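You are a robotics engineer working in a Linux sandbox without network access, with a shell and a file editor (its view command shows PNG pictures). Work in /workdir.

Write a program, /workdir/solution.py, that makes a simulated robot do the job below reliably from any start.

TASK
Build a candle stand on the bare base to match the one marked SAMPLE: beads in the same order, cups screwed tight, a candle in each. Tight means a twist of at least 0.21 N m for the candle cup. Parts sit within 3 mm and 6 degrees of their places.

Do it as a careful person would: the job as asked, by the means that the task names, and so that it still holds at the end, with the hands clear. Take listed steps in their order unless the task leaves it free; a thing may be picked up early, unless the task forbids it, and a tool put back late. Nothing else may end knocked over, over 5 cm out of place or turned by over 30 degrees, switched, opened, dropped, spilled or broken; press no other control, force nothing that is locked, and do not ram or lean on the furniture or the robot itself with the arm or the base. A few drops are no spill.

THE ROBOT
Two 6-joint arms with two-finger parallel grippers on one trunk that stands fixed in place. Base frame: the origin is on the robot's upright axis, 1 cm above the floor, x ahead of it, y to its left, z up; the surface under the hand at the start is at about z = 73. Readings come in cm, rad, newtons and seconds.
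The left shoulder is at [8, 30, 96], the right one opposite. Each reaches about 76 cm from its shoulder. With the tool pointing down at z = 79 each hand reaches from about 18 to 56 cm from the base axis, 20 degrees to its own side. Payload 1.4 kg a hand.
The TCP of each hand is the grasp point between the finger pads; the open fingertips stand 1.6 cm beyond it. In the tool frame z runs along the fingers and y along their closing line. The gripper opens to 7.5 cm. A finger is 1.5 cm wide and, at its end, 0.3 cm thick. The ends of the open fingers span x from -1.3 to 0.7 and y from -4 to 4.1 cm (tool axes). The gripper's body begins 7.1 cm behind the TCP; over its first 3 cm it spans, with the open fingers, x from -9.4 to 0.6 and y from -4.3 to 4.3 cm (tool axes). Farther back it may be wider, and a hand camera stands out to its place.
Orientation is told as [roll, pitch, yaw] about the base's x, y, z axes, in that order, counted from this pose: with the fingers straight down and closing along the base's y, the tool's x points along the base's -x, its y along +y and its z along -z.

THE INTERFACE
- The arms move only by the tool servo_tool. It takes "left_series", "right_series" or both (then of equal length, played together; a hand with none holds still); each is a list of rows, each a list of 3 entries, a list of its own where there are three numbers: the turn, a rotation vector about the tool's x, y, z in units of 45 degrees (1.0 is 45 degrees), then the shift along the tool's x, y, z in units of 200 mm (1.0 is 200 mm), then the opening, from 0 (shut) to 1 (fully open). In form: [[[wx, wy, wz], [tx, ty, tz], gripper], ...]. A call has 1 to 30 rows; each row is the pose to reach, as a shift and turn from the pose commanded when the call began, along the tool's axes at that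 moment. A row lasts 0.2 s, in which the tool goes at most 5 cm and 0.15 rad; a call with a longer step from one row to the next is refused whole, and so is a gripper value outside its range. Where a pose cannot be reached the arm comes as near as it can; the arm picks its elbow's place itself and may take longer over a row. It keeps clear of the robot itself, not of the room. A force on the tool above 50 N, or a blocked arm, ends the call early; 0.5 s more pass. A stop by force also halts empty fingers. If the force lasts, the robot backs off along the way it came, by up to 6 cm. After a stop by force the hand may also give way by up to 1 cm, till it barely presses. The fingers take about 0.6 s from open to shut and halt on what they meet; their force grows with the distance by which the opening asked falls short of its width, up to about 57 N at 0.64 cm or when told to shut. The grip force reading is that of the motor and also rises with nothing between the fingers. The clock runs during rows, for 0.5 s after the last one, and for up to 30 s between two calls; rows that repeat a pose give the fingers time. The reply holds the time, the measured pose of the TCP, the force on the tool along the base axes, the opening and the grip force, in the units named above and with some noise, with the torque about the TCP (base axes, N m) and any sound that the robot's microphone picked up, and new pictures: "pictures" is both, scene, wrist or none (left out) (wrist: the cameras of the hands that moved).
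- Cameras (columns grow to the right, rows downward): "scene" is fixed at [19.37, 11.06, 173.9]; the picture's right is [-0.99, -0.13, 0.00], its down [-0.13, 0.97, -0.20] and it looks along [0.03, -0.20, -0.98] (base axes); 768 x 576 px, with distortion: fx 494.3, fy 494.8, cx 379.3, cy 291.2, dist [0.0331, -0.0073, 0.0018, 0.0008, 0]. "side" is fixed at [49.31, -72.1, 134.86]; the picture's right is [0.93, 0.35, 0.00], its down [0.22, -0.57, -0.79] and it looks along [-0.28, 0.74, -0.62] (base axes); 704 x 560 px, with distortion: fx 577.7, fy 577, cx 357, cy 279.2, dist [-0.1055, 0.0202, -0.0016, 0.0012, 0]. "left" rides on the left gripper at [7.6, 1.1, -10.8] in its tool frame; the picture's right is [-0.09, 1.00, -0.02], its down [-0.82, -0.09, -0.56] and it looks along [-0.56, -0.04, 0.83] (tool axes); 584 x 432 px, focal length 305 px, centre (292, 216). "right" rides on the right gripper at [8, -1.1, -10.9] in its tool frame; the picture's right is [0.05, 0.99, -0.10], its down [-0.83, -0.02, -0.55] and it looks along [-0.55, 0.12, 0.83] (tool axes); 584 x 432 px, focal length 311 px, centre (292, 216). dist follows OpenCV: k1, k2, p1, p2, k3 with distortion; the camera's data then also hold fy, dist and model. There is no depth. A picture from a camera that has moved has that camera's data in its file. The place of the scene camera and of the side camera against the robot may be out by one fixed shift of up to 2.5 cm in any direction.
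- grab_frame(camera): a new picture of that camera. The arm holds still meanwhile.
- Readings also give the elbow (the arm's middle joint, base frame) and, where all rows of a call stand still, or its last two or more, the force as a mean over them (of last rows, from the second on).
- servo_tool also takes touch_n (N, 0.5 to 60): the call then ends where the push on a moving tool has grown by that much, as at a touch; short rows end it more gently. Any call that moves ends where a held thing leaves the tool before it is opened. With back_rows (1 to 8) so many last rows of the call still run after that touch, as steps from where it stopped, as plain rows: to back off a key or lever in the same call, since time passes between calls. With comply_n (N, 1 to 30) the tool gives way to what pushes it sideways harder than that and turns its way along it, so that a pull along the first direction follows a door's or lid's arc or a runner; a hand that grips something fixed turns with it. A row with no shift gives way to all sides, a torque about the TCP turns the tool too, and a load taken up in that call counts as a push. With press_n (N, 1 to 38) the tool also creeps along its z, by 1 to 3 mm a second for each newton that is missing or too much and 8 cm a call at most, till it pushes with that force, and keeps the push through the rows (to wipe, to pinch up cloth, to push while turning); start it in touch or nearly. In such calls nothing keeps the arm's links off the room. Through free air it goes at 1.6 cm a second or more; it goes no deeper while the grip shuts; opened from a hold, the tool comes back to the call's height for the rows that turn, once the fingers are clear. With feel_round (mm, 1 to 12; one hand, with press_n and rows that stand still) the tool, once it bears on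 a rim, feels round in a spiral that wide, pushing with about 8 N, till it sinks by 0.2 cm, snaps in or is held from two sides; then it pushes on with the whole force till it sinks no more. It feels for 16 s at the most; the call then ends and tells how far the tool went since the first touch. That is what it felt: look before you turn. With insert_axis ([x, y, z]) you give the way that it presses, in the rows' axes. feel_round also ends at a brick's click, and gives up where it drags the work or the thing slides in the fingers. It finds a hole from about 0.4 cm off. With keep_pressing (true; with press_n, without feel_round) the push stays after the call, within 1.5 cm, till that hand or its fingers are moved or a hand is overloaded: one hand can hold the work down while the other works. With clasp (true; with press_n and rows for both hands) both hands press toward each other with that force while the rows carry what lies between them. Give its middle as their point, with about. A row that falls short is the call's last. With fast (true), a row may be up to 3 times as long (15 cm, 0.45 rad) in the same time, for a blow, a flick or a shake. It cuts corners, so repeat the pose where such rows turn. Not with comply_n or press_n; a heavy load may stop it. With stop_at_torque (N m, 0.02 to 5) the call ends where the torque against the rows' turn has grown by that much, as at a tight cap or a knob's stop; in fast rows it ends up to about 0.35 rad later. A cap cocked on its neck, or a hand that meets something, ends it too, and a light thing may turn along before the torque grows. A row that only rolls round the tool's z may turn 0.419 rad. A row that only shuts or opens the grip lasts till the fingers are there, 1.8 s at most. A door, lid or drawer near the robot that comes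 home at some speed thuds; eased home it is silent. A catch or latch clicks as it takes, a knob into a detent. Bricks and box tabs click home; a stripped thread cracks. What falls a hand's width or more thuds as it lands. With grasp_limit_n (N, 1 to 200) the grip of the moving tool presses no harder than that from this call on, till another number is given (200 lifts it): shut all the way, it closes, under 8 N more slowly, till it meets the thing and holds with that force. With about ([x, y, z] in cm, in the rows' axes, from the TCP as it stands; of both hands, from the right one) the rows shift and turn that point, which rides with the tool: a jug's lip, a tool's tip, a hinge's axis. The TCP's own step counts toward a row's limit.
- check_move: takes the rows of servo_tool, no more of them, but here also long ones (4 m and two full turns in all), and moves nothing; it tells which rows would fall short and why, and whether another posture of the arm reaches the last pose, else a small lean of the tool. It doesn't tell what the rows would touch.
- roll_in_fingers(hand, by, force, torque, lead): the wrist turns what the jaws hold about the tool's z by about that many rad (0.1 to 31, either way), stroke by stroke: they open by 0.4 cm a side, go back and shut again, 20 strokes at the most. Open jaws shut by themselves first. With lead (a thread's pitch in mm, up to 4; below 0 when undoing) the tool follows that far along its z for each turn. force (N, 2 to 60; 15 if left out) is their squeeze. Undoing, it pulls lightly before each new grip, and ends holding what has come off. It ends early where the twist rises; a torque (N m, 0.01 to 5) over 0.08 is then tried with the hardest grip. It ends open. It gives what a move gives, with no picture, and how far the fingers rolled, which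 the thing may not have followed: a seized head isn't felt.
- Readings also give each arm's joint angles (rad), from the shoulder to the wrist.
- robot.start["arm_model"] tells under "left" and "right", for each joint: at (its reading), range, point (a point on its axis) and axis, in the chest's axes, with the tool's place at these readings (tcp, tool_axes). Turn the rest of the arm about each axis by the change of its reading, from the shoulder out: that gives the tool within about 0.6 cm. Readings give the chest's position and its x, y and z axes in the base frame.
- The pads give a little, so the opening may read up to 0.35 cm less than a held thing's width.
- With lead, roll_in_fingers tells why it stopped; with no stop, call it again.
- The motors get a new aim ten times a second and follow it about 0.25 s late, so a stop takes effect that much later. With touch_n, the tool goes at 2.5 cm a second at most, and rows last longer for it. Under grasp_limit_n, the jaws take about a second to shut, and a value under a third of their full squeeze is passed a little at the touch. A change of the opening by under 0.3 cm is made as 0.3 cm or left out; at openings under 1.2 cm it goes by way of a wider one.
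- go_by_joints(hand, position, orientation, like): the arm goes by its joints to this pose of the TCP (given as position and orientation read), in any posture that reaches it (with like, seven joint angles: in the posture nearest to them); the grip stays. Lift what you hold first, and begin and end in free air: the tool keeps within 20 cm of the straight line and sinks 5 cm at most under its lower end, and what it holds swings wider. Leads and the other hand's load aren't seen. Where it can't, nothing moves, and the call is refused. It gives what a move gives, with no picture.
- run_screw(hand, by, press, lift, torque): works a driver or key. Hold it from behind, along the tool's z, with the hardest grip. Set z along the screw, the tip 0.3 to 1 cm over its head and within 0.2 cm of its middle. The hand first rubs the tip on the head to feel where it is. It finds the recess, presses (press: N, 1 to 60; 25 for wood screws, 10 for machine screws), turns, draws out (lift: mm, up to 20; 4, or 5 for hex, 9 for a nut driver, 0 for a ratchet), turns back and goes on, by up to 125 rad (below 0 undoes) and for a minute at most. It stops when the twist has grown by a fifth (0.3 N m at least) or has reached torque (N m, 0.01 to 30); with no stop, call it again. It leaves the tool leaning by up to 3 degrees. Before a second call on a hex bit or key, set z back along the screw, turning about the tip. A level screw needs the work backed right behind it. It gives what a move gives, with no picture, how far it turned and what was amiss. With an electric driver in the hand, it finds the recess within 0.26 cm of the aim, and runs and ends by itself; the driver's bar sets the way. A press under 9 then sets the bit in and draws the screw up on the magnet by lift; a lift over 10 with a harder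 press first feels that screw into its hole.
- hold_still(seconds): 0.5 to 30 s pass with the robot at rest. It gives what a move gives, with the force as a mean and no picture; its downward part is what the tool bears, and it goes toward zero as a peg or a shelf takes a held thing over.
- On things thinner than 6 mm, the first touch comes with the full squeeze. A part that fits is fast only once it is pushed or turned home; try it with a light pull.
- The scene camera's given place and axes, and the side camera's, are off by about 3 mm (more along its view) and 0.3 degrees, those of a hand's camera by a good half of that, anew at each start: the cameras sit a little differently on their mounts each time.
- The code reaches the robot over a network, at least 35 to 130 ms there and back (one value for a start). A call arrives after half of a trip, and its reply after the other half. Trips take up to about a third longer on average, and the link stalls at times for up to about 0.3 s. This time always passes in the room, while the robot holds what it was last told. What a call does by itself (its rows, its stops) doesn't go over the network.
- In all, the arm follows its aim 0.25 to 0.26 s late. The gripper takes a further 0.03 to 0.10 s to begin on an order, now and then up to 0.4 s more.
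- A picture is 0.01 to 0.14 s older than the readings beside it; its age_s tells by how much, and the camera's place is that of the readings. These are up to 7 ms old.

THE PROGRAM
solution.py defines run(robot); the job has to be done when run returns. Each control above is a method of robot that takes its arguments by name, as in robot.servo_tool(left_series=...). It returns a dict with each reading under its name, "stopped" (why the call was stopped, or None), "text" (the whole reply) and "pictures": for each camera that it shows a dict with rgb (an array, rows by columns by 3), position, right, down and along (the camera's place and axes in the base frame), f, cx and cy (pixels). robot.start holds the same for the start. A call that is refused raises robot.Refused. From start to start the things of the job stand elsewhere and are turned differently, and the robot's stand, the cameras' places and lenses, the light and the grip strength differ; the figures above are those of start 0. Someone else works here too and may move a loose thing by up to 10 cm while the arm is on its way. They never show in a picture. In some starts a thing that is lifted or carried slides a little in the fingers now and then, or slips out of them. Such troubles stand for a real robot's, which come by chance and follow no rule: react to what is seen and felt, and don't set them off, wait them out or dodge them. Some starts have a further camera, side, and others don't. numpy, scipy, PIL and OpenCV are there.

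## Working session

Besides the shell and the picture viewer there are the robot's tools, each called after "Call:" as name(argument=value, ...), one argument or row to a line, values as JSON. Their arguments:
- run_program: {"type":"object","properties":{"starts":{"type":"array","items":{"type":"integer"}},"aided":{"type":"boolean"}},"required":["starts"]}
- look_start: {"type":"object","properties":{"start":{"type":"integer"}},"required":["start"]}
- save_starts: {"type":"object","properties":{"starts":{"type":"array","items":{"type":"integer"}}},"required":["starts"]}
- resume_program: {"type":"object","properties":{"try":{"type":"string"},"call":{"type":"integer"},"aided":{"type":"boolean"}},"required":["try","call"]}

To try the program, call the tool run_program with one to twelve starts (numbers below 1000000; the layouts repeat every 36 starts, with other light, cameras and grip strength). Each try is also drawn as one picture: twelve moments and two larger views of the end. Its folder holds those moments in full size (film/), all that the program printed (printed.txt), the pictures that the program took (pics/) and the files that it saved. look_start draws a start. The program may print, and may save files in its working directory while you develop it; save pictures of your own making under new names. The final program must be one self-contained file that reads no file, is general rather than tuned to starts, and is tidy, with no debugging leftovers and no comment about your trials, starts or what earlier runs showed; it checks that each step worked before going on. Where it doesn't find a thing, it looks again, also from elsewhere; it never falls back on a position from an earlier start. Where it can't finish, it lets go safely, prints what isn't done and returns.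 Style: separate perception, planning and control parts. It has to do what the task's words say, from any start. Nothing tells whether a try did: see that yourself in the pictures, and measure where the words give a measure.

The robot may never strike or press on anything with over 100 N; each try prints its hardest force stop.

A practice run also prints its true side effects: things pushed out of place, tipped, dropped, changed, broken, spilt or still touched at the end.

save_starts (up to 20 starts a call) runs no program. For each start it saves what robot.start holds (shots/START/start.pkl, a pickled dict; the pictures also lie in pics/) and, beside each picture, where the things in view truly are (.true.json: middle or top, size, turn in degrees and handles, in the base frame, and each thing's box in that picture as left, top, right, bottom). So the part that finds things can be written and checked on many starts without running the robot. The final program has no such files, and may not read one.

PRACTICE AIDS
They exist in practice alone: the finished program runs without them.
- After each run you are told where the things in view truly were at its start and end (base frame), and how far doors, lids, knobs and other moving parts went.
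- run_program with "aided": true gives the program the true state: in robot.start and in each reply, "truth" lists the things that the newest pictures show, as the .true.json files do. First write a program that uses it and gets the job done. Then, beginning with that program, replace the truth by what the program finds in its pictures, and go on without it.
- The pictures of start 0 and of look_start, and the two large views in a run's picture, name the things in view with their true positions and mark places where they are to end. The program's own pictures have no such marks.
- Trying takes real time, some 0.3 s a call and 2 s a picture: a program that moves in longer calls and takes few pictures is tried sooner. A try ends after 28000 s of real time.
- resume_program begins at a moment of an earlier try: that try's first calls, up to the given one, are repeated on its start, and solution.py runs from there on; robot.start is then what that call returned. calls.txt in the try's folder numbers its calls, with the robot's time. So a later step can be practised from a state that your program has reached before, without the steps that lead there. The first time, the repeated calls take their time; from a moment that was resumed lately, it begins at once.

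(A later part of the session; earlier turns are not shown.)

```bash
cd /workdir && cat src/d1_calibration.py src/d2_scene.py
```

```text
@dataclass(eq=False)
class Spot:
    """Where a thing stands on the table for as long as it isn't moved."""
    xy: np.ndarray
    yaw: float = 0.0


@dataclass
class Sighting:
    """Points of a thing, and where one picture shows them along normals scaled by 1 / error."""
    spot: Spot
    points: np.ndarray
    pixels: np.ndarray
    normals: np.ndarray


class Calibration:
    """Adjusts the arms' errors, the table's height, the things' size and their spots together.

    An arm's errors are, six each: joint offsets, joint sag per N m, the camera's seat on its
    bracket, the shoulder's seat on the trunk and the joints' errors per radian of travel.
    Each picture adds some play in the joints.
    """

    ERROR_SPREADS = np.r_[np.array([0.7, 1.5, 1.2, 2.5, 2, 2.5, 0.01, 0.2, 0.3, 1.5, 2, 2]) * DEG,
                          [0.25 * DEG] * 3, 0.2, 0.2, 0.3, np.array([0.4, 1.2, 0.3]) * DEG, 0.9, 0.4, 0.6,
                          0.006, 0.015, 0.015, 0.015, 0.006, 0.004]
    PLAY = np.array([0.15, 0.08, 0.08, 0.1, 0.12, 0.12]) * DEG

    def __init__(self, chains, table):
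        self.chains = chains
        self.errors = {hand: np.zeros(30) for hand in HANDS}
        self.table, self.scale = table, 1.0
        self.sightings, self.play = {}, {}

    def frame(self, spot):
        return Pose(turn(spot.yaw * UP), np.r_[spot.xy, self.table])

    def _arm(self, hand, told, q, play):
        chain, errors = self.chains[hand], self.errors[hand]
        torques = chain.gravity_torques(q)
        offsets = errors[:6] + errors[6:12] * torques + errors[24:] * (q - chain.at)
        bent, axes, points = chain.forward(q + offsets + play)
        seat = turn(errors[18:21])
        seat = Pose(seat, errors[21:24] + chain.shoulder - seat @ chain.shoulder)
        return seat @ bent @ chain.forward(q)[0].inverse() @ told, axes, points, torques

    def true_pose(self, hand, told):
        """Where the tool is when the motors tell this pose."""
        return self._arm(hand, told, self.chains[hand].inverse(told)[0], 0.0)[0]

    def told_pose(self, hand, true):
        """What the motors tell when the tool is at this pose."""
        told = true
        for _ in range(3):
            told = told @ self.true_pose(hand, told).inverse() @ true
        return told

    def camera_on(self, tool, view):
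        """Where a view's camera truly is when its hand truly is at that pose."""
        errors = self.errors[view.hand]
        return tool @ view.mount @ Pose(turn(errors[12:15]), errors[15:18])

    def aim(self, view):
        """Corrects a view's pose. Returns how the camera turns and shifts with each error."""
        tool, axes, points, torques = self._arm(view.hand, view.tool, view.joints, self.play.get(view, 0.0))
        view.true_tool, view.pose = tool, self.camera_on(tool, view)
        joints = np.hstack([axes, np.cross(axes, view.pose.p - points)]).T
        lever = np.cross(np.eye(3), view.pose.p - self.chains[view.hand].shoulder).T
        return np.hstack([joints, joints * torques, np.kron(np.eye(2), view.pose.R),
                          np.block([[np.eye(3), np.zeros((3, 3))], [lever, np.eye(3)]]),
                          joints * (view.joints - self.chains[view.hand].at)])

    def note(self, view, sighting):
        others = [s for s in self.sightings.get(view, []) if s.spot is not sighting.spot]
        self.sightings[view] = others + [sighting]

    def forget(self, view):
        self.sightings.pop(view, None)
        self.play.pop(view, None)

    def note_point(self, view, spot, point, pixel, error=0.4):
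        self.note(view, Sighting(spot, np.array([point] * 2), np.array([pixel] * 2), np.eye(2) / error))

    def _linearise(self, view, sighting, trusted):
        """A sighting's misfits, and their slopes by the camera's pose and by the world's values."""
        frame = self.frame(sighting.spot)
        arms = self.scale * sighting.points @ frame.R.T
        local = view.pose.to_local(frame.p + arms)
        misfit = np.sum((view.project(frame.p + arms) - sighting.pixels) * sighting.normals, axis=1)
        depth = -np.sum(sighting.normals * local[:, :2], axis=1) / local[:, 2]
        slope = (np.c_[sighting.normals, depth] * view.focal / local[:, 2:]) @ view.pose.R.T
        weight = 1 if trusted else 1 / np.sqrt(1 + np.mean(misfit ** 2) / np.mean(norm(sighting.normals) ** 2))
        camera = np.c_[np.cross(slope, frame.p + arms - view.pose.p), -slope]
        world = np.c_[slope[:, 2], np.sum(slope * arms, 1) / self.scale, slope[:, :2], np.cross(arms, slope)[:, 2]]
        return weight * misfit, weight * camera, weight * world

    def adjust(self, rounds=2, trusted=None):
        """Gauss-Newton steps over all sightings, with each picture's play eliminated first.

        Sightings that fit badly count less, but for those of a trusted view in the first round.
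        """
        spots = list(dict.fromkeys(s.spot for seen in self.sightings.values() for s in seen))
        column = {spot: 62 + 3 * k for k, spot in enumerate(spots)}
        spreads = np.r_[self.ERROR_SPREADS, self.ERROR_SPREADS, 3.0, 0.04, [10.0] * 3 * len(spots)]
        for count in range(rounds):
            values = np.r_[self.errors["left"], self.errors["right"], 0.0, self.scale - 1, [0.0] * 3 * len(spots)]
            normal, pull, eliminated = np.diag(spreads ** -2.0), values / spreads ** 2, []
            for view, seen in self.sightings.items():
                by_errors, blocks = self.aim(view), []
                for sighting in seen:
                    misfit, camera, world = self._linearise(view, sighting, view is trusted and not count)
                    rows = np.zeros((len(misfit), len(spreads)))
                    rows[:, 30 * HANDS.index(view.hand) + np.arange(30)] = camera @ by_errors
                    rows[:, np.r_[60, 61, column[sighting.spot] + np.arange(3)]] = world
                    blocks.append((misfit, rows, camera @ by_errors[:, :6]))
                misfit, rows, by_play = (np.concatenate(block) for block in zip(*blocks))
                misfit = misfit - by_play @ self.play.get(view, np.zeros(6))
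                absorb = np.linalg.solve(by_play.T @ by_play + np.diag(self.PLAY ** -2), by_play.T)
                kept = rows - by_play @ (absorb @ rows)
                normal, pull = normal + kept.T @ rows, pull + kept.T @ misfit
                eliminated.append((view, absorb @ misfit, absorb @ rows))
            step = -np.linalg.solve(normal, pull)
            for k, hand in enumerate(HANDS):
                self.errors[hand] += step[30 * k:30 * k + 30]
            self.table, self.scale = self.table + step[60], self.scale + step[61]
            for spot, k in column.items():
                spot.xy, spot.yaw = spot.xy + step[k:k + 2], spot.yaw + step[k + 2]
            for view, offset, slopes in eliminated:
                self.play[view] = -offset - slopes @ step
        for view in self.sightings:
            self.aim(view)
class TableMap:
    """The table from above, put together from many views, in logs of the wood's own colour."""

    CELL = 0.3
    CORNER = np.array([8.0, -55.0])
    SIZE = (290, 430)

    def __init__(self, views, level, on_table):
        """on_table holds points that are known to lie over the table."""
        self.cells = self.CORNER + self.CELL * np.moveaxis(np.indices(self.SIZE), 0, -1)
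        known = np.zeros(self.SIZE, np.uint8)
        cv2.fillConvexPoly(known, cv2.convexHull(self.index(on_table)[:, ::-1].astype(np.int32)), 1)
        points = np.dstack([self.cells, np.full(self.SIZE, level)])
        layers = []
        for view in views:
            seen = view.sees(points) & (unit(view.pose.p - points)[..., 2] > 0.4)
            if np.sum(seen * known) > 300:
                tones = np.log(view.colours(points) + 6).astype(np.float32)
                tones -= np.percentile(tones[seen * known > 0], 60, axis=0)
                layers.append(np.where(seen[..., None], tones, np.inf))
        layers = np.sort(layers, axis=0)
        count = np.isfinite(layers[..., 0]).sum(axis=0)
        tones = np.take_along_axis(layers, (count // 2)[None, :, :, None], axis=0)[0]
        tones[count == 0] = 0
        self.beyond = self.CELL * ndimage.distance_transform_edt(known == 0)
        self.wood = woodness(tones) * (count > 0)
        self.dark = np.clip(-tones[..., 0] / 0.5, 0, 1) * (1 - self.wood)
        self.white = np.clip(tones[..., 2] / 0.4, 0, 1) * (1 - self.wood)

    def index(self, points):
        return (np.asarray(points)[..., :2] - self.CORNER) / self.CELL

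    def at(self, layer, points):
        return View.sample(layer, self.index(points)[..., ::-1])

    def find_plates(self, labelled, away_from=None):
        """The likeliest spots of a dark plate with wood round it, with or without a white label."""
        def mean(layer, region):
            return cv2.filter2D(layer, -1, region / region.sum(), borderType=cv2.BORDER_CONSTANT)

        offsets = self.CELL * np.moveaxis(np.mgrid[-47:48, -47:48], 0, -1)
        allowed = plate_distance(away_from, self.cells) > 3 if away_from else 1
        best, yaws = np.zeros(self.SIZE), np.zeros(self.SIZE)
        for yaw in np.arange(0, 360 if labelled else 180, 4) * DEG:
            x, y = np.moveaxis(offsets @ turn(yaw * UP)[:2, :2], -1, 0)
            out = np.maximum(np.abs(x) - PLATE[0], np.abs(y) - PLATE[1])
            plain = ~((np.abs(x) < 5.5) & (y > 1.5) & labelled)
            score = mean(self.dark, plain & (out < 0)) * mean(self.wood, plain & (out > 0) & (out < 1.8)) * allowed
            if labelled:
                score *= mean(self.white, (np.abs(x) < 4.5) & (np.abs(y - 4.2) < 1.5))
            yaws[score > best] = yaw
            best = np.maximum(best, score)
        peaks = (best > max(0.2, 0.65 * best.max())) & (best == ndimage.maximum_filter(best, 31))
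        log('plate', labelled, best[peaks])  #DBG
        return [Spot(xy, yaw) for xy, yaw in zip(self.cells[peaks], yaws[peaks])]

    def clutter(self, explained):
        """Posts (x, y, radius, height) for pale things that aren't explained; wide ones count as tall."""
        mask = ndimage.binary_opening((self.white > 0.5) & ~explained, iterations=2)
        mask = ndimage.binary_fill_holes(ndimage.binary_closing(mask, iterations=5))
        depth = self.CELL * ndimage.distance_transform_edt(mask)
        blobs, count = ndimage.label(mask)
        small = np.array(ndimage.maximum(depth, blobs, np.arange(count + 1)))[blobs[::5, ::5]] < 4
        deepest = ndimage.maximum_filter(depth, 5)[::5, ::5]
        used = (depth[::5, ::5] > 0) & (deepest < 7)
        return np.c_[self.cells[::5, ::5][used], np.full(used.sum(), 1.1), np.where(small, 4, 4 + 4 * deepest)[used]]


def woodness(tones):
    """1 for the wood's own colour, in light or in shade, down to 0 for any other."""
    light = tones.mean(axis=-1)
    return np.exp(-(norm(tones - light[..., None]) / 0.18) ** 2 - (light / 0.8) ** 2)


def plate_distance(spot, points):
    """How far points lie outside a stand's plate."""
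    local = (np.asarray(points)[..., :2] - spot.xy) @ turn(spot.yaw * UP)[:2, :2]
    return norm(np.maximum(np.abs(local) - PLATE[:2], 0))


@dataclass(eq=False)
class Part:
    """A loose part on the table."""
    kind: str
    spot: Spot
    score: float = 1.0

    @property
    def shape(self):
        return SHAPES[self.kind]


def in_plain_sight(eye, foot, height, posts):
    """Whether none of the posts (x, y, radius, top) stands between the eye and an upright thing."""
    discs = np.vstack([np.c_[posts[:, :2], foot[2] + share * (posts[:, 3] - foot[2]), posts[:, 2] + 1.0]
                       for share in (0.2, 0.4, 0.6, 0.8, 1.0)])
    return unhidden(foot + np.outer([0.3, 1.0], height * UP), eye, discs[discs[:, 2] < eye[2] + 2]).all()


def cluster(points, radius):
    """Lists of the indices of points that lie together."""
    labels = fclusterdata(points, radius, "distance", method="average") if len(points) > 1 else [1] * len(points)
    return [np.flatnonzero(np.equal(labels, label)) for label in np.unique(labels)]


def bead_tint(view, centre, stacked):
    """A bead's colour as log r/g and log g/b, or None where the view doesn't show it."""
    rises = (0.0, 0.25) if stacked else (0.3, 0.55, 0.8)
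    around = heading(bearing(view.pose.p - centre) + np.linspace(-0.7, 0.7, 7))
    points = np.array([centre + np.sqrt(1.9 - rise ** 2) * around + rise * UP for rise in rises])
    if not view.sees(points).all() or (stacked and unit(view.pose.p - centre)[2] > 0.72):
        return None
    return -np.diff(np.median(np.log(view.colours(points).reshape(-1, 3) + 4), axis=0))


def bead_kinds(views, centres, stacked=False):
    """The kind of each bead (None if unseen), allowing for a colour cast that they share."""
    seen = [[tint for view in views if (tint := bead_tint(view, centre, stacked)) is not None]
            for centre in centres]
    tints = {k: np.median(each, axis=0) for k, each in enumerate(seen) if each}
    cast, kinds = np.zeros(2), {}
    for _ in range(3):
        kinds = {k: min(BEAD_TINTS, key=lambda kind: norm(tint - cast - BEAD_TINTS[kind]))
                 for k, tint in tints.items()}
        cast = np.median([cast] + [tint - BEAD_TINTS[kinds[k]] for k, tint in tints.items()], axis=0)
    return [kinds.get(k) for k in range(len(centres))]


class Scene:
    """What is known of the table: the loose parts, the base with its stacks, and the sample."""

    FULL = [["pearl"] * count + ["cup", "candle"] for count in ROD_BEADS]  # any full stand, by its shape

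    def __init__(self, chains, table):
        self.calibration = Calibration(chains, table)
        self.parts, self.stacks = [], [[] for _ in ROD_BEADS]
        self.base = self.sample = self.map = self.clutter = self.room = None
        self.on_table, self.recent = [], []

    @property
    def table(self):
        return self.calibration.table

    @property
    def scale(self):
        return self.calibration.scale

    def foot(self, spot):
        return np.r_[spot.xy, self.table]

    def on_stand(self, spot, points):
        return self.calibration.frame(spot).to_world(self.scale * np.asarray(points))

    def _spot_tops(self, views, shape, least):
        """(view, pixel of the top's middle) of all that looks like the shape."""
        found = []
        for view in views:
            for foot in spot_standing(view, shape, self.table, self.scale):
                foot, match = match_standing(view, shape, foot, self.scale)
                if match.score > least and match.seen > 0.8:
                    found.append((view, view.project(foot + self.scale * shape.height * UP)))
        return found

    def calibrate(self, views):
        """A first calibration from the beads, which are told apart ever more finely."""
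        tops, top = self._spot_tops(views, ROUND_BEAD, 0.42), ROUND_BEAD.height
        for radius, hands_apart in ((2.5, 99), (2.0, 99), (2.0, 0), (1.0, 0)):
            places = np.array([np.r_[view.on_level(pixel, self.table + top)[:2],
                                     hands_apart * HANDS.index(view.hand)] for view, pixel in tops])
            self.calibration.sightings = {}
            for members in cluster(places, radius):
                spot = Spot(places[members, :2].mean(axis=0))
                for k in members if len(members) > 1 else ():
                    self.calibration.note_point(tops[k][0], spot, top * UP, tops[k][1])
            self.calibration.adjust(5)
            for view in views:
                self.calibration.aim(view)
        self.calibration.sightings = {}

    def in_view(self, view, part):
        sight = view.pose.p - self.foot(part.spot)
        return view.sees(self.foot(part.spot) + part.shape.height * UP) and norm(sight) < max(30, 2.5 * sight[2])

    def sight_part(self, view, part, reach=0.3, keep=True):
        """How well the view shows the part at its spot, or None if that is out of sight."""
        foot, top = self.foot(part.spot), part.shape.height * UP
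        if not self.in_view(view, part):
            return None
        found, match = match_standing(view, part.shape, foot, self.scale, reach)
        if match.seen < 0.75:
            return None
        score = match.score if norm(found - foot) < reach + 0.15 else 0.0
        if keep and score > 0.4:
            error = 0.4 if part.kind in BEAD_TINTS else 0.7
            self.calibration.note_point(view, part.spot, top, view.project(found + self.scale * top), error)
        return score

    def sight_stand(self, view, spot, stacks, reach=0.3):
        """How well the view shows a stand at its spot, or None if that is out of sight."""
        frame = self.calibration.frame(spot)
        outline = stand_outline(stacks, frame.to_local(view.pose.p) / self.scale)

        def outline_at(change):
            return outline.placed(Pose(turn(change[3] * UP) @ frame.R, frame.p + change[:3]),
                                  self.scale + change[4])

        if view.trace(outline_at(np.zeros(5)))[2].sum() < 0.6:
            return None
        match = match_outline(view, outline_at, [reach + 0.2, reach + 0.2, 0.2, 0.05 * reach, 0.03 * reach],
                              reach * view.focal / norm(frame.p - view.pose.p))
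        if match.score > 0.35:
            used = match.weights > 0.3 * outline.weights
            normals = match.normals[used] * 2.5 * np.sqrt(match.weights[used, None])
            self.calibration.note(view, Sighting(spot, outline.points[used], match.pixels[used], normals))
        return match.score

    def _find_parts(self, views):
        """All upright parts that the views agree on, the clearest first."""
        rated = []
        for kind in ("pearl", "cup", "candle"):
            height = self.table + self.scale * SHAPES[kind].height
            places = np.array([view.on_level(pixel, height)[:2]
                               for view, pixel in self._spot_tops(views, SHAPES[kind], 0.33)])
            rated += [Part(kind, Spot(np.median(places[members], axis=0))) for members in cluster(places, 0.7)]
        scores = [[self.sight_part(view, part, 0.15, keep=False) for part in rated] for view in views]
        for part, column in zip(rated, zip(*scores)):
            column = [score for score in column if score is not None]
            part.score = (sum(column) + 0.2) / (len(column) + 1)
        parts = []
        for part in sorted(rated, key=lambda part: -part.score):
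            if part.score > 0.24 and all(norm(part.spot.xy - other.spot.xy) > 2.5 for other in parts):
                parts.append(part)
        beads = [part for part in parts if part.kind in BEAD_TINTS]
        centres = [self.foot(bead.spot) + ROUND_BEAD.height / 2 * UP for bead in beads]
        for bead, kind in zip(beads, bead_kinds(views, centres)):
            bead.kind = kind
        return [part for part in parts if part.kind]

    def search_stand(self, views, spot, stacks, reach=1.25, step=0.25):
        """The score and the spot, near a rough one, at which a stand's edges fit the views best."""
        steps = np.arange(-reach, reach + step / 2, step)
        shifts = np.array([(x, y, 0.0) for x in steps for y in steps])
        swings = np.linspace(-0.085, 0.085, 2 * int(0.7 * reach / step) + 1) * reach
        scores, total = np.zeros((len(swings), len(shifts))), 0.1 * len(views)
        frame = self.calibration.frame(spot)
        for view in views:
            outline = stand_outline(stacks, frame.to_local(view.pose.p) / self.scale)
            for k, swing in enumerate(swings):
                placed = outline.placed(Pose(turn(swing * UP) @ frame.R, frame.p), self.scale)
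                if (shown := view.trace(placed)[2].sum()) > 0.6:
                    scores[k] += view.rate_shifts(placed, shifts)
                    total += shown / len(swings)
        k, n = np.unravel_index(scores.argmax(), scores.shape)
        if len(views) > 1: log('stand %.2f' % (scores.max() / total))  #DBG
        return scores.max() / total, Spot(spot.xy + shifts[n, :2], spot.yaw + swings[k])

    def _find_stand(self, views, stacks, labelled, away_from=None):
        rated = [self.search_stand(views, spot, stacks) for spot in self.map.find_plates(labelled, away_from)]
        score, spot = max(rated, key=lambda pair: pair[0], default=(0, None))
        if score < (0.17 if labelled else 0.25):
            return None
        for reach in (0.8, 0.3):
            for view in views:
                self.sight_stand(view, spot, stacks, reach)
            self.calibration.adjust()
        return spot

    def survey(self, views):
        """Finds the parts, the base, the sample and the clutter anew."""
        for view in list(self.calibration.sightings):
            self.calibration.forget(view)
        for view in views:
            self.calibration.aim(view)
        self.parts, self.recent = self._find_parts(views), []
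        for view, part in itertools.product(views, self.parts):
            self.sight_part(view, part)
        self.on_table += [part.spot.xy for part in self.parts if part.score > 0.42]
        self.map = TableMap(views, self.table + PLATE[2], np.array(self.on_table))
        self.sample = self._find_stand(views, self.FULL, labelled=True)
        self.base = self._find_stand(views, self.stacks, labelled=False, away_from=self.sample)
        if not (self.sample and self.base):
            return
        self.parts = [part for part in self.parts
                      if min(plate_distance(stand, part.spot.xy) for stand in (self.sample, self.base)) > 0.8]
        movable = plate_distance(self.base, self.map.cells) < 2
        for part in self.parts:
            movable |= norm(self.map.cells - part.spot.xy) < (4.5 if part.kind == "candle" else 3.2)
        self.clutter = self.map.clutter(movable | (plate_distance(self.sample, self.map.cells) < 4))
        wood = cv2.GaussianBlur(self.map.wood, (0, 0), 1.5)
        bare = np.where(self.map.beyond < 2, movable | (wood > 0.4), (wood > 0.65) & (self.map.beyond < 14))
        bare |= plate_distance(self.base, self.map.cells) < 1.5
        self.room = self.map.CELL * ndimage.distance_transform_edt(bare).astype(np.float32)

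    def read_sample(self, views):
        """The kinds of beads on each of the sample's rods, from the bottom up."""
        seats = [seat_of(rod, level) for rod, count in enumerate(ROD_BEADS) for level in range(count)]
        kinds = iter(bead_kinds(views, self.on_stand(self.sample, seats + ROUND_BEAD.height / 2 * UP), True))
        return [[next(kinds) for _ in range(count)] for count in ROD_BEADS]

    def sight_stacked(self, view, rod, level, kind):
        """How well the view shows a part of that kind in its seat on the base."""
        seat = self.on_stand(self.base, seat_of(rod, level))
        found, match = match_standing(view, SHAPES[kind], seat, self.scale, 0.25)
        return match.score * (match.seen > 0.6) * (norm(found - seat) < 0.35)

    def align(self, view, reach=2.5):
        """Shifts a view sideways so that the known things in it fit best together."""
        outlines = [outline_of(part.shape, Pose(np.eye(3), self.foot(part.spot)), self.scale, view, 16)
                    for part in self.parts if self.in_view(view, part)]
        for spot, stacks in ((self.base, self.stacks), (self.sample, self.FULL)):
            if spot:
                frame = self.calibration.frame(spot)
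                outlines.append(stand_outline(stacks, frame.to_local(view.pose.p) / self.scale).placed(frame, self.scale))
        steps = np.arange(-reach, reach + 0.01, 0.1)
        shifts = np.array(list(itertools.product(steps, steps))) @ view.pose.R[:, :2].T
        votes = -0.02 * norm(shifts)
        for outline in outlines:
            if (shown := view.trace(outline)[2].sum()) > 0.6:
                rates = np.maximum(view.rate_shifts(outline, shifts) / max(shown, 1.5) - 0.15, 0)
                votes += ndimage.maximum_filter(rates.reshape(len(steps), -1), 5).ravel() + 0.3 * rates
        log('   align', shifts[np.argmax(votes)], '%.2f' % votes.max())  #DBG
        view.pose = view.pose.shifted(-shifts[np.argmax(votes)])

    def update(self, view, new_posture, base_shift=0.0, pivot=None):
        """Takes in a new view of the things that are known. Returns how well each one showed.

        A touch may have moved the base by base_shift, and turned it clockwise about the rod pivot.
        """
        if new_posture:
            self.align(view)
        if base_shift:
            guesses = [self.base]
            if pivot is not None:
                axis = self.on_stand(self.base, ROD_FEET[pivot])[:2]
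                guesses += [Spot(axis + turn(angle * UP)[:2, :2] @ (self.base.xy - axis), self.base.yaw + angle)
                            for angle in np.arange(-7, -50, -7) * DEG]
            score, spot = max((self.search_stand([view], guess, self.stacks, base_shift, 0.1) for guess in guesses),
                              key=lambda pair: pair[0])
            self.base = spot if score > 0.15 else self.base
        scores = {part: self.sight_part(view, part, 0.6) for part in self.parts}
        if self.base:
            scores[self.base] = self.sight_stand(view, self.base, self.stacks, 0.2 if base_shift else 0.5)
        self.sight_stand(view, self.sample, self.FULL, 0.5)
        self.recent.append(view)
        if len(self.recent) > 20:
            self.calibration.forget(self.recent.pop(0))
        self.calibration.adjust(3 if new_posture else 2, trusted=view)
        return scores

    def posts(self, leave_out=()):
        """Everything that stands on the table, as upright posts (x, y, radius, top)."""
        posts = [np.r_[part.spot.xy, self.scale * part.shape.radius, self.scale * part.shape.height]
                 for part in self.parts if part not in leave_out]
        plate = [(x, y, 1.5, PLATE[2]) for x in np.linspace(-10.4, 10.4, 10) for y in (-2.6, 0, 2.6)]
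        stands = {self.sample: plate + [(x, 4.6, 2.2, 3.5) for x in (-3.5, 0, 3.5)]
                  + [(x, 0, 2.2, tip + 7.5) for x, tip in zip(ROD_FEET[:, 0], ROD_TIPS)]}
        if self.base and self.base not in leave_out:
            stands[self.base] = list(plate)
            for rod in set(range(len(ROD_BEADS))) - set(leave_out):
                stands[self.base].append((ROD_FEET[rod, 0], 0, 0.7, ROD_TIPS[rod]))
                stands[self.base] += [(ROD_FEET[rod, 0], 0, SHAPES[kind].radius, seat_of(rod, level)[2] + SHAPES[kind].height)
                                      for level, kind in enumerate(self.stacks[rod])]
        for spot, local in stands.items():
            posts += [np.r_[self.on_stand(spot, (x, y, 0))[:2], self.scale * radius, self.scale * top]
                      for x, y, radius, top in local]
        return np.vstack([posts, self.clutter]) + [0, 0, 0, self.table]
```

```bash
cd /workdir && cat src/e_planning.py src/f_motion.py
```

```text
# ======================================================================================
# Planning
# ======================================================================================

BUILD_REACH = 47.0  # how far from its shoulder a hand takes a part with the fingers straight down
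ROD_REACH = (46.0, 43.0, 46.0)  # the same for the work on each rod
NEAREST = 17.0
LONGEST_PASS = 6.6  # how far a bead can be led down a rod before the rod's tip nears the gripper's body

# height of the grip on the part, and how far beyond the TCP that point lies between the pads
GRIP_POINTS = {"crystal": (1.06, 0.9), "pearl": (1.06, 0.9), "metal": (1.06, 0.9),
               "cup": (1.8, 0.6), "candle": (4.5, 0.4), "base": (ROD_TIPS[1] - 2.2, 0.4)}
SQUEEZES = {"crystal": 25, "pearl": 25, "metal": 25, "cup": 25, "candle": 20}  # N


@functools.lru_cache(maxsize=8)
def finger_balls(opening):
    """Points (x, y, z, radius 0) on the fingers, in the tool frame."""
    profile = ((1.6, -0.6), (0.6, -1.2), (-0.4, -2.0), (-1.5, -3.0), (-2.6, -4.0), (-4.3, -6.5), (-5.4, -10.0))
    return np.array([(x, side * (opening / 2 + y), z, 0.0) for z, back in profile
                     for x in np.linspace(back, 0.55, int(2.6 - 0.7 * back))
                     for y in (0.0, 0.3 + 0.38 * (1.6 - z)) for side in (-1, 1)])


def body_balls(mount):
    """Balls (x, y, z, radius) round the gripper's body, its camera and the wrist, in the tool frame."""
    balls = [(x, y, -7.6, 2.0) for x in (-0.8, -3.2, -5.6, -8.0) for y in (-3.4, 0.0, 3.4)]
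    balls += [(-4.4, 0.0, z, 3.6) for z in (-11.0, -14.0, -17.0)] + [(x, 0.0, -12.4, 1.0) for x in (1.0, 3.0, 5.0)]
    return np.array(balls + [np.r_[mount.to_world([x, 0.0, -1.2]), 1.55] for x in (-0.9, 0.9)])


def load_balls(kind, scale):
    """Balls round a carried thing, in its own frame."""
    if kind == "base":
        return scale * np.array([(x, y, 0.8, 0.8) for x in np.linspace(-11, 11, 12) for y in np.linspace(-3.3, 3.3, 4)])
    shape = SHAPES[kind]
    rim = shape.radius * heading(np.arange(8) * np.pi / 4)
    return scale * np.array([(x, y, z, 0.0) for x, y, _ in rim for z in (0.0, shape.height)])


def gap_to_posts(balls, posts):
    """The least distance between any ball and any post."""
    near = np.all((posts[:, :2] > balls[:, :2].min(0) - 9) & (posts[:, :2] < balls[:, :2].max(0) + 9), axis=1)
    if not near.any():
        return 9.0
    beside = cdist(balls[:, :2], posts[near, :2]) - posts[near, 2]
    above = balls[:, 2:3] - posts[near, 3]
    gaps = np.hypot(np.maximum(beside, 0), np.maximum(above, 0)) + np.minimum(np.maximum(beside, above), 0)
    return np.min(gaps - balls[:, 3:])


@dataclass
class Load:
    """What a hand holds, its pose in the tool frame, and the scale at which it shows there."""
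    kind: str
    pose: Pose
    size: float = None


class ArmPlanner:
    """Chooses poses and routes for one arm. Poses are true ones unless they are called told."""

    def __init__(self, hand, scene, mount):
        self.hand, self.scene = hand, scene
        self.chain = scene.calibration.chains[hand]
        self.body, self.eye = body_balls(mount), mount.p
        self.outward = 1 if hand == "left" else -1

    def told(self, pose):
        return self.scene.calibration.told_pose(self.hand, pose)

    def distance(self, points):
        return norm(np.asarray(points)[..., :2] - self.chain.shoulder[:2])

    def azimuth(self, point):
        return bearing(np.asarray(point)[:2] - self.chain.shoulder[:2])

    def polar(self, azimuth, distance, height, lean=0, yaw=0):
        """A pose told from the shoulder; its angles are degrees away from the other arm."""
        azimuth, yaw = self.outward * DEG * np.array([azimuth, azimuth + yaw])
        place = self.chain.shoulder * [1, 1, 0] + distance * heading(azimuth) + height * UP
        return Pose(attitude(yaw, lean * DEG, azimuth), place)

    def reaches(self, pose, rise=0.0):
        """Whether the arm gets to the pose, and to that much above it."""
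        if self.chain.inverse(pose)[1] < -2.5:
            return False
        told = self.told(pose)
        return (self.chain.reaches(told, 0.25) and self.chain.reaches(told.shifted(rise * UP), 0.2)
                and self.gap_to_trunk(told) > 0.8)

    def gap_to_trunk(self, told):
        """How far the hand stays from the arm's own foot and from the shelf that it stands on."""
        balls = np.vstack([self.body, finger_balls(6.0)])
        points = told.to_world(balls[:, :3]) - self.chain.shoulder
        shelf = np.maximum(points[:, 0] - 10.3, points[:, 2] + 10.0)
        return np.min(np.minimum(shelf, norm(points[:, :2]) - 7.0) - balls[:, 3])

    def drawn_in(self, told):
        """The told pose, brought toward the shoulder as far as the arm needs."""
        inward = -heading(self.azimuth(told.p))
        for pull in np.arange(0, 15, 0.25):
            if self.chain.reaches(told.shifted(pull * inward), 0.1, 0.01):
                return told.shifted(pull * inward)
        return told

    def swing(self, start, goal, step=3.5):
        """Poses, a row apart, along an arc about the shoulder."""
        axis = self.chain.shoulder * [1, 1, 0]
        ends = []
        for pose in (start, goal):
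            back = turn(-self.azimuth(pose.p) * UP)
            ends.append(np.r_[self.azimuth(pose.p), turn_vector(back @ pose.R @ TOOL_DOWN), back @ (pose.p - axis)])
        change = ends[1] - ends[0]
        length = np.hypot(change[0] * max(ends[0][4], ends[1][4]), norm(change[4:]))
        count = int(max(length / step, (abs(change[0]) + norm(change[1:4])) / 0.125)) + 1
        return [Pose(turn(v[0] * UP), axis) @ Pose(turn(v[1:4]) @ TOOL_DOWN, v[4:])
                for v in np.linspace(*ends, count + 1)[1:]]

    def clearance(self, poses, opening, posts, load=None):
        """The least room that the arm and its load have at these poses."""
        on_tool = [self.body, finger_balls(opening)]
        if load:
            balls = load_balls(load.kind, self.scene.scale)
            on_tool.append(np.c_[load.pose.to_world(balls[:, :3]), balls[:, 3]])
        on_tool, least = np.vstack(on_tool), 9.0
        for pose in poses:
            joints = self.chain.forward(self.chain.inverse(pose)[0])[2]
            links = np.vstack([np.linspace(joints[2], joints[3], 7), joints[4]])
            balls = np.vstack([np.c_[pose.to_world(on_tool[:, :3]), on_tool[:, 3]], np.c_[links, np.full(8, 4.0)]])
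            over_table = np.min((balls[:, 2] - balls[:, 3])[:len(self.body)]) - self.scene.table
            least = min(least, gap_to_posts(balls, posts), over_table + 0.4)
        return least

    def route(self, start, goal, opening, load=None):
        """The two ends of the lowest swing from over the start to over the goal that is clear."""
        posts, rated = self.scene.posts(), []
        for height in np.arange(min(start.p[2], goal.p[2], self.scene.table + 27), self.scene.table + 28, 1.5):
            ends = [self.drawn_in(pose.shifted(max(height - pose.p[2], 0) * UP)) for pose in (start, goal)]
            rated.append((self.clearance([ends[0]] + self.swing(*ends, step=2.0), opening, posts, load), ends))
            if rated[-1][0] > 1.8:
                break
        return max(rated, key=lambda pair: pair[0])[1]

    def outlook(self, point, height=20.0):
        """A pose from which the camera has a point of the table well in view."""
        azimuth = self.azimuth(point)
        for lean, short in ((0, 5), (0, 9), (10, 12), (18, 16), (18, 22), (18, 30)):
            distance = max(self.distance(point) - short, 20)
            pose = self.polar(self.outward * azimuth / DEG, distance, self.scene.table + height, lean)
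            if self.reaches(pose, rise=1.0):
                break
        return pose

    def grip_pose(self, kind, foot, yaw, lean):
        height, depth = GRIP_POINTS[kind]
        axes = attitude(yaw, lean)
        return Pose(axes, foot + self.scene.scale * height * UP - axes @ [-0.1, 0.0, depth])

    def grasps(self, kind, foot, opening, posts, leans):
        """Poses from which an upright thing can be taken, the best first."""
        rated = []
        for lean in leans:
            for yaw in np.arange(-105, 106, 15) if lean < 15 else np.arange(-50, 51, 10):
                pose = self.grip_pose(kind, foot, self.azimuth(foot) + yaw * DEG, lean * DEG)
                if self.reaches(pose, rise=2.0):
                    room = self.clearance([pose, pose.shifted(2.5 * UP)], opening, posts)
                    if room > 0.25:
                        hidden = sum(not in_plain_sight(pose.to_world(self.eye) + rise * UP, foot, GRIP_POINTS[kind][0], posts)
                                     for rise in (0, 7))
                        rated.append((abs(lean) / 10 + abs(yaw) / 100 + hidden - 3 * min(room, 1.2), room, pose))
            if any(room > 0.9 for _, room, _ in rated):
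                break
        return [pose for _, _, pose in sorted(rated, key=lambda entry: entry[0])]

    def placings(self, load, foot, yaws):
        """Tool poses, by the yaw from the azimuth in degrees, that stand the load upright on foot."""
        up = load.pose.R[:, 2]
        ahead = unit(np.cross([0.0, 1.0, 0.0], up))
        level = np.array([ahead, np.cross(up, ahead), up])
        axes = {yaw: turn((self.azimuth(foot) + yaw * DEG) * UP) @ level for yaw in yaws}
        return {yaw: Pose(R, foot - R @ load.pose.p) for yaw, R in axes.items()}

    def placing(self, load, foot, opening, posts, rise=2.0):
        """The best tool pose that stands the load upright on foot, or None."""
        rated = [(min(self.clearance([pose, pose.shifted(rise * UP)], opening, posts), 1.8) - abs(yaw) / 200, pose)
                 for yaw, pose in self.placings(load, foot, np.arange(-105, 106, 15)).items()
                 if self.reaches(pose, rise)]
        room, pose = max(rated, key=lambda pair: pair[0], default=(0, None))
        return pose if room > 0.1 else None

    def _room_on_rod(self, load, rod, yaws):
        """The hand's room at each yaw while it sets the load on a rod; below 0 if out of reach."""
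        scene = self.scene
        level = ROD_BEADS[rod] if load.kind == "cup" else len(scene.stacks[rod])
        mouth, seat = scene.on_stand(scene.base, [mouth_of(rod, level), seat_of(rod, level)])
        way, posts = min(mouth[2] - seat[2], LONGEST_PASS), scene.posts([rod])
        posts = posts[posts[:, 3] > scene.table + 1.1 * PLATE[2]]
        opening, rooms = opening_for(load.kind, scene.scale), []
        for pose in self.placings(load, mouth, yaws).values():
            within = self.reaches(pose, 0.5 if load.kind == "cup" else 2.5)
            rooms.append(self.clearance([pose, pose.shifted(-way * UP)], opening, posts) if within else -9.0)
        return np.array(rooms)

    def stacking_yaw(self, load, rod):
        yaws = np.arange(-90, 91, 15)
        return yaws[np.argmax(np.minimum(self._room_on_rod(load, rod, yaws), 2.0) - np.abs(yaws) / 100)]

    def stroke_range(self, load, rod):
        """The first and last yaw of the longest turn that the hand can give a cup."""
        yaws = np.arange(100, -101, -10)
        runs = ndimage.label(self._room_on_rod(load, rod, yaws) > 1.0)[0]
        longest = yaws[runs == 1 + np.argmax(np.bincount(runs, minlength=2)[1:])]
        return (longest[0], longest[-1]) if len(longest) > 4 else None


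def opening_for(kind, scale):
    """The opening at which the fingers pass round a thing."""
    return 3.0 if kind == "base" else 2 * scale * SHAPES[kind].radius + 1.9


def plan_grasp(planner, part, leans=(0,)):
    scene = planner.scene
    return next(iter(planner.grasps(part.kind, scene.foot(part.spot), opening_for(part.kind, scene.scale),
                                    scene.posts([part]), leans)), None)


def free_places(builder, helper, part, keep_off=None):
    """Points on the bare table where the builder can take a part from above, the best first."""
    scene = builder.scene
    cells, room = scene.map.cells[::4, ::4].reshape(-1, 2), scene.room[::4, ::4].ravel()
    usable = (room > 3.0) & (builder.distance(cells) < BUILD_REACH - 1.5) & (builder.distance(cells) > NEAREST)
    if keep_off:
        usable &= plate_distance(keep_off, cells) > 4.5
    cells, posts = cells[usable], scene.posts([part])
    space = np.min(cdist(cells, posts[:, :2]) - posts[:, 2] - 0.15 * (posts[:, 3] - scene.table), axis=1)
    cost = (norm(cells - part.spot.xy) + 1.5 * np.maximum(helper.distance(cells) - 50, 0)
            - 8 * np.minimum(space, 5.0) - 3 * np.minimum(room[usable], 6.0))
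    order = np.argsort(cost)
    return [np.r_[xy, scene.table] for xy in cells[order][space[order] > 2.8]]


def plan_fetch(planners, builder, part, keep_off=None):
    """(hand, grasp, place) to bring a part where the builder can take it from above, or None."""
    scene = builder.scene
    opening, posts = opening_for(part.kind, scene.scale), scene.posts([part])
    helpers = sorted(planners.values(), key=lambda each: each.distance(part.spot.xy) - 4 * (each is builder))
    leans = (0, 10, -12, -25, 20, 28, 35, 42, 48, 53, 57)
    for helper, first in itertools.product(helpers, (0, 4, 6)):
        grasp = plan_grasp(helper, part, leans[first:])
        if grasp is None:
            continue
        load = Load(part.kind, grasp.inverse() @ Pose(np.eye(3), scene.foot(part.spot)))
        within = (place for place in free_places(builder, helper, part, keep_off)
                  if helper.chain.inverse(helper.placings(load, place, [0])[0])[1] > 1.0)
        for place in itertools.islice(within, 12):
            if helper.placing(load, place, opening, posts) and builder.grasps(part.kind, place, opening, posts, [0]):
                return helper.hand, grasp, place
    return None


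def rods_in_reach(planner, spot, spare=0.0):
    distances = planner.distance(planner.scene.on_stand(spot, ROD_FEET))
    return np.all((distances < np.array(ROD_REACH) - spare) & (distances > NEAREST + 4 + spare))


def base_sites(planners):
    """(builder, spot) for the places at which the base can be worked on, the best first."""
    scene = planners["left"].scene
    rim = plate_outline().points[::4, :2]
    parts = np.array([part.spot.xy for part in scene.parts]).reshape(-1, 2)
    cells, rated = scene.map.cells[::4, ::4].reshape(-1, 2), []
    posts = scene.posts([scene.base])
    tall = posts[posts[:, 3] > scene.table + 9]

    def elbow_room(spot):
        return np.min(cdist(scene.on_stand(spot, ROD_FEET)[:, :2], tall[:, :2]) - tall[:, 2])

    for planner in planners.values():
        fetching = 1.5 * np.sum(planner.distance(parts) > BUILD_REACH)
        if rods_in_reach(planner, scene.base) and elbow_room(scene.base) > 7:
            rated.append((fetching - 100, planner, scene.base))
        for swing, xy in itertools.product(np.arange(-70, 71, 10), cells[np.abs(planner.distance(cells) - 34) < 8]):
            spot = Spot(xy, scene.base.yaw + swing * DEG)
            if not rods_in_reach(planner, spot, 1.5):
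                continue
            room = scene.map.at(scene.room, xy + rim @ turn(spot.yaw * UP)[:2, :2].T).min()
            if room > 0.6 and elbow_room(spot) > 9:
                gaps = plate_distance(spot, parts)
                crowding = 25 * np.sum(gaps < 3.3) + 2 * np.sum(np.clip(5.5 - gaps, 0, 2.2))
                rated.append((fetching + crowding + 0.5 * norm(xy - scene.base.xy) + abs(swing) / 10
                              - 4 * min(room, 3), planner, spot))
    return [entry[1:] for entry in sorted(rated, key=lambda entry: entry[0])]


def plan_base_move(planners, site):
    """(hand, grasp on the middle rod) from which a hand can set the base on the site, or None."""
    scene = planners["left"].scene
    start, end = scene.calibration.frame(scene.base), scene.calibration.frame(site)
    for lean, planner in itertools.product((0, 10, 20, 28, 35, 42, 48), planners.values()):
        for grasp in planner.grasps("base", start.p, opening_for("base", 1), scene.posts([1]), [lean]):
            if planner.reaches(end @ start.inverse() @ grasp, rise=4.0):
                return planner.hand, grasp
    return None
# ======================================================================================
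# Control
# ======================================================================================


class Setback(Exception):
    """A step did not work out."""


class Body:
    """The robot's controls and its latest readings. Poses are as the motors tell them."""

    MOST_ROWS = 30

    def __init__(self, robot):
        self.robot = robot
        self.reading = dict(robot.start)
        chest = Pose(np.array(self.reading["chest axes"]).T, np.array(self.reading["chest position"]))
        self.chains = {hand: Chain(robot.start["arm_model"][hand], chest) for hand in HANDS}
        self.command = {hand: self.pose(hand) for hand in HANDS}
        self.opening = {hand: self.width(hand) for hand in HANDS}
        self.mounts = {hand: self.pose(hand).inverse() @ camera_pose(robot.start["pictures"][hand])
                       for hand in HANDS}

    def pose(self, hand):
        axes = Rotation.from_euler("xyz", self.reading[f"{hand}_orientation"]).as_matrix()
        return Pose(axes @ TOOL_DOWN, np.array(self.reading[f"{hand}_position"], float))

    def joints(self, hand):
        return np.array(self.reading[f"{hand}_joint angles"])[JOINTS]

    def width(self, hand):
        return self.reading[f"{hand}_grip_width"]

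    def push(self, hand):
        """Upward force on the tool."""
        return self.reading[f"{hand}_force"][2]

    def twist(self, hand):
        """Torque on the tool about the vertical."""
        return self.reading[f"{hand}_wrist_torque"][2]

    def follow(self, hand, poses, opening=None, **options):
        """Commands one pose each 0.2 s. Returns why the robot stopped early, or None."""
        if opening is not None:
            self.opening[hand] = opening
        jaws = float(np.clip(self.opening[hand] / FULL_OPENING, 0, 1))
        for first in range(0, len(poses), self.MOST_ROWS):
            batch = poses[first:first + self.MOST_ROWS]
            steps = [self.command[hand].inverse() @ pose for pose in batch]
            rows = [[(turn_vector(step.R) / (45 * DEG)).tolist(), (step.p / 20).tolist(), jaws]
                    for step in steps]
            reply = self.robot.servo_tool(**{f"{hand}_series": rows}, **options)
            self.reading.update(reply)
            if reply["stopped"] or "out of reach" in reply["text"]:
                self.command[hand] = self.pose(hand)
                return reply["stopped"] or "the arm fell short"
            self.command[hand] = batch[-1]
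        return None

    def picture(self, hand):
        return self.robot.grab_frame(camera=hand)["pictures"][hand]
```

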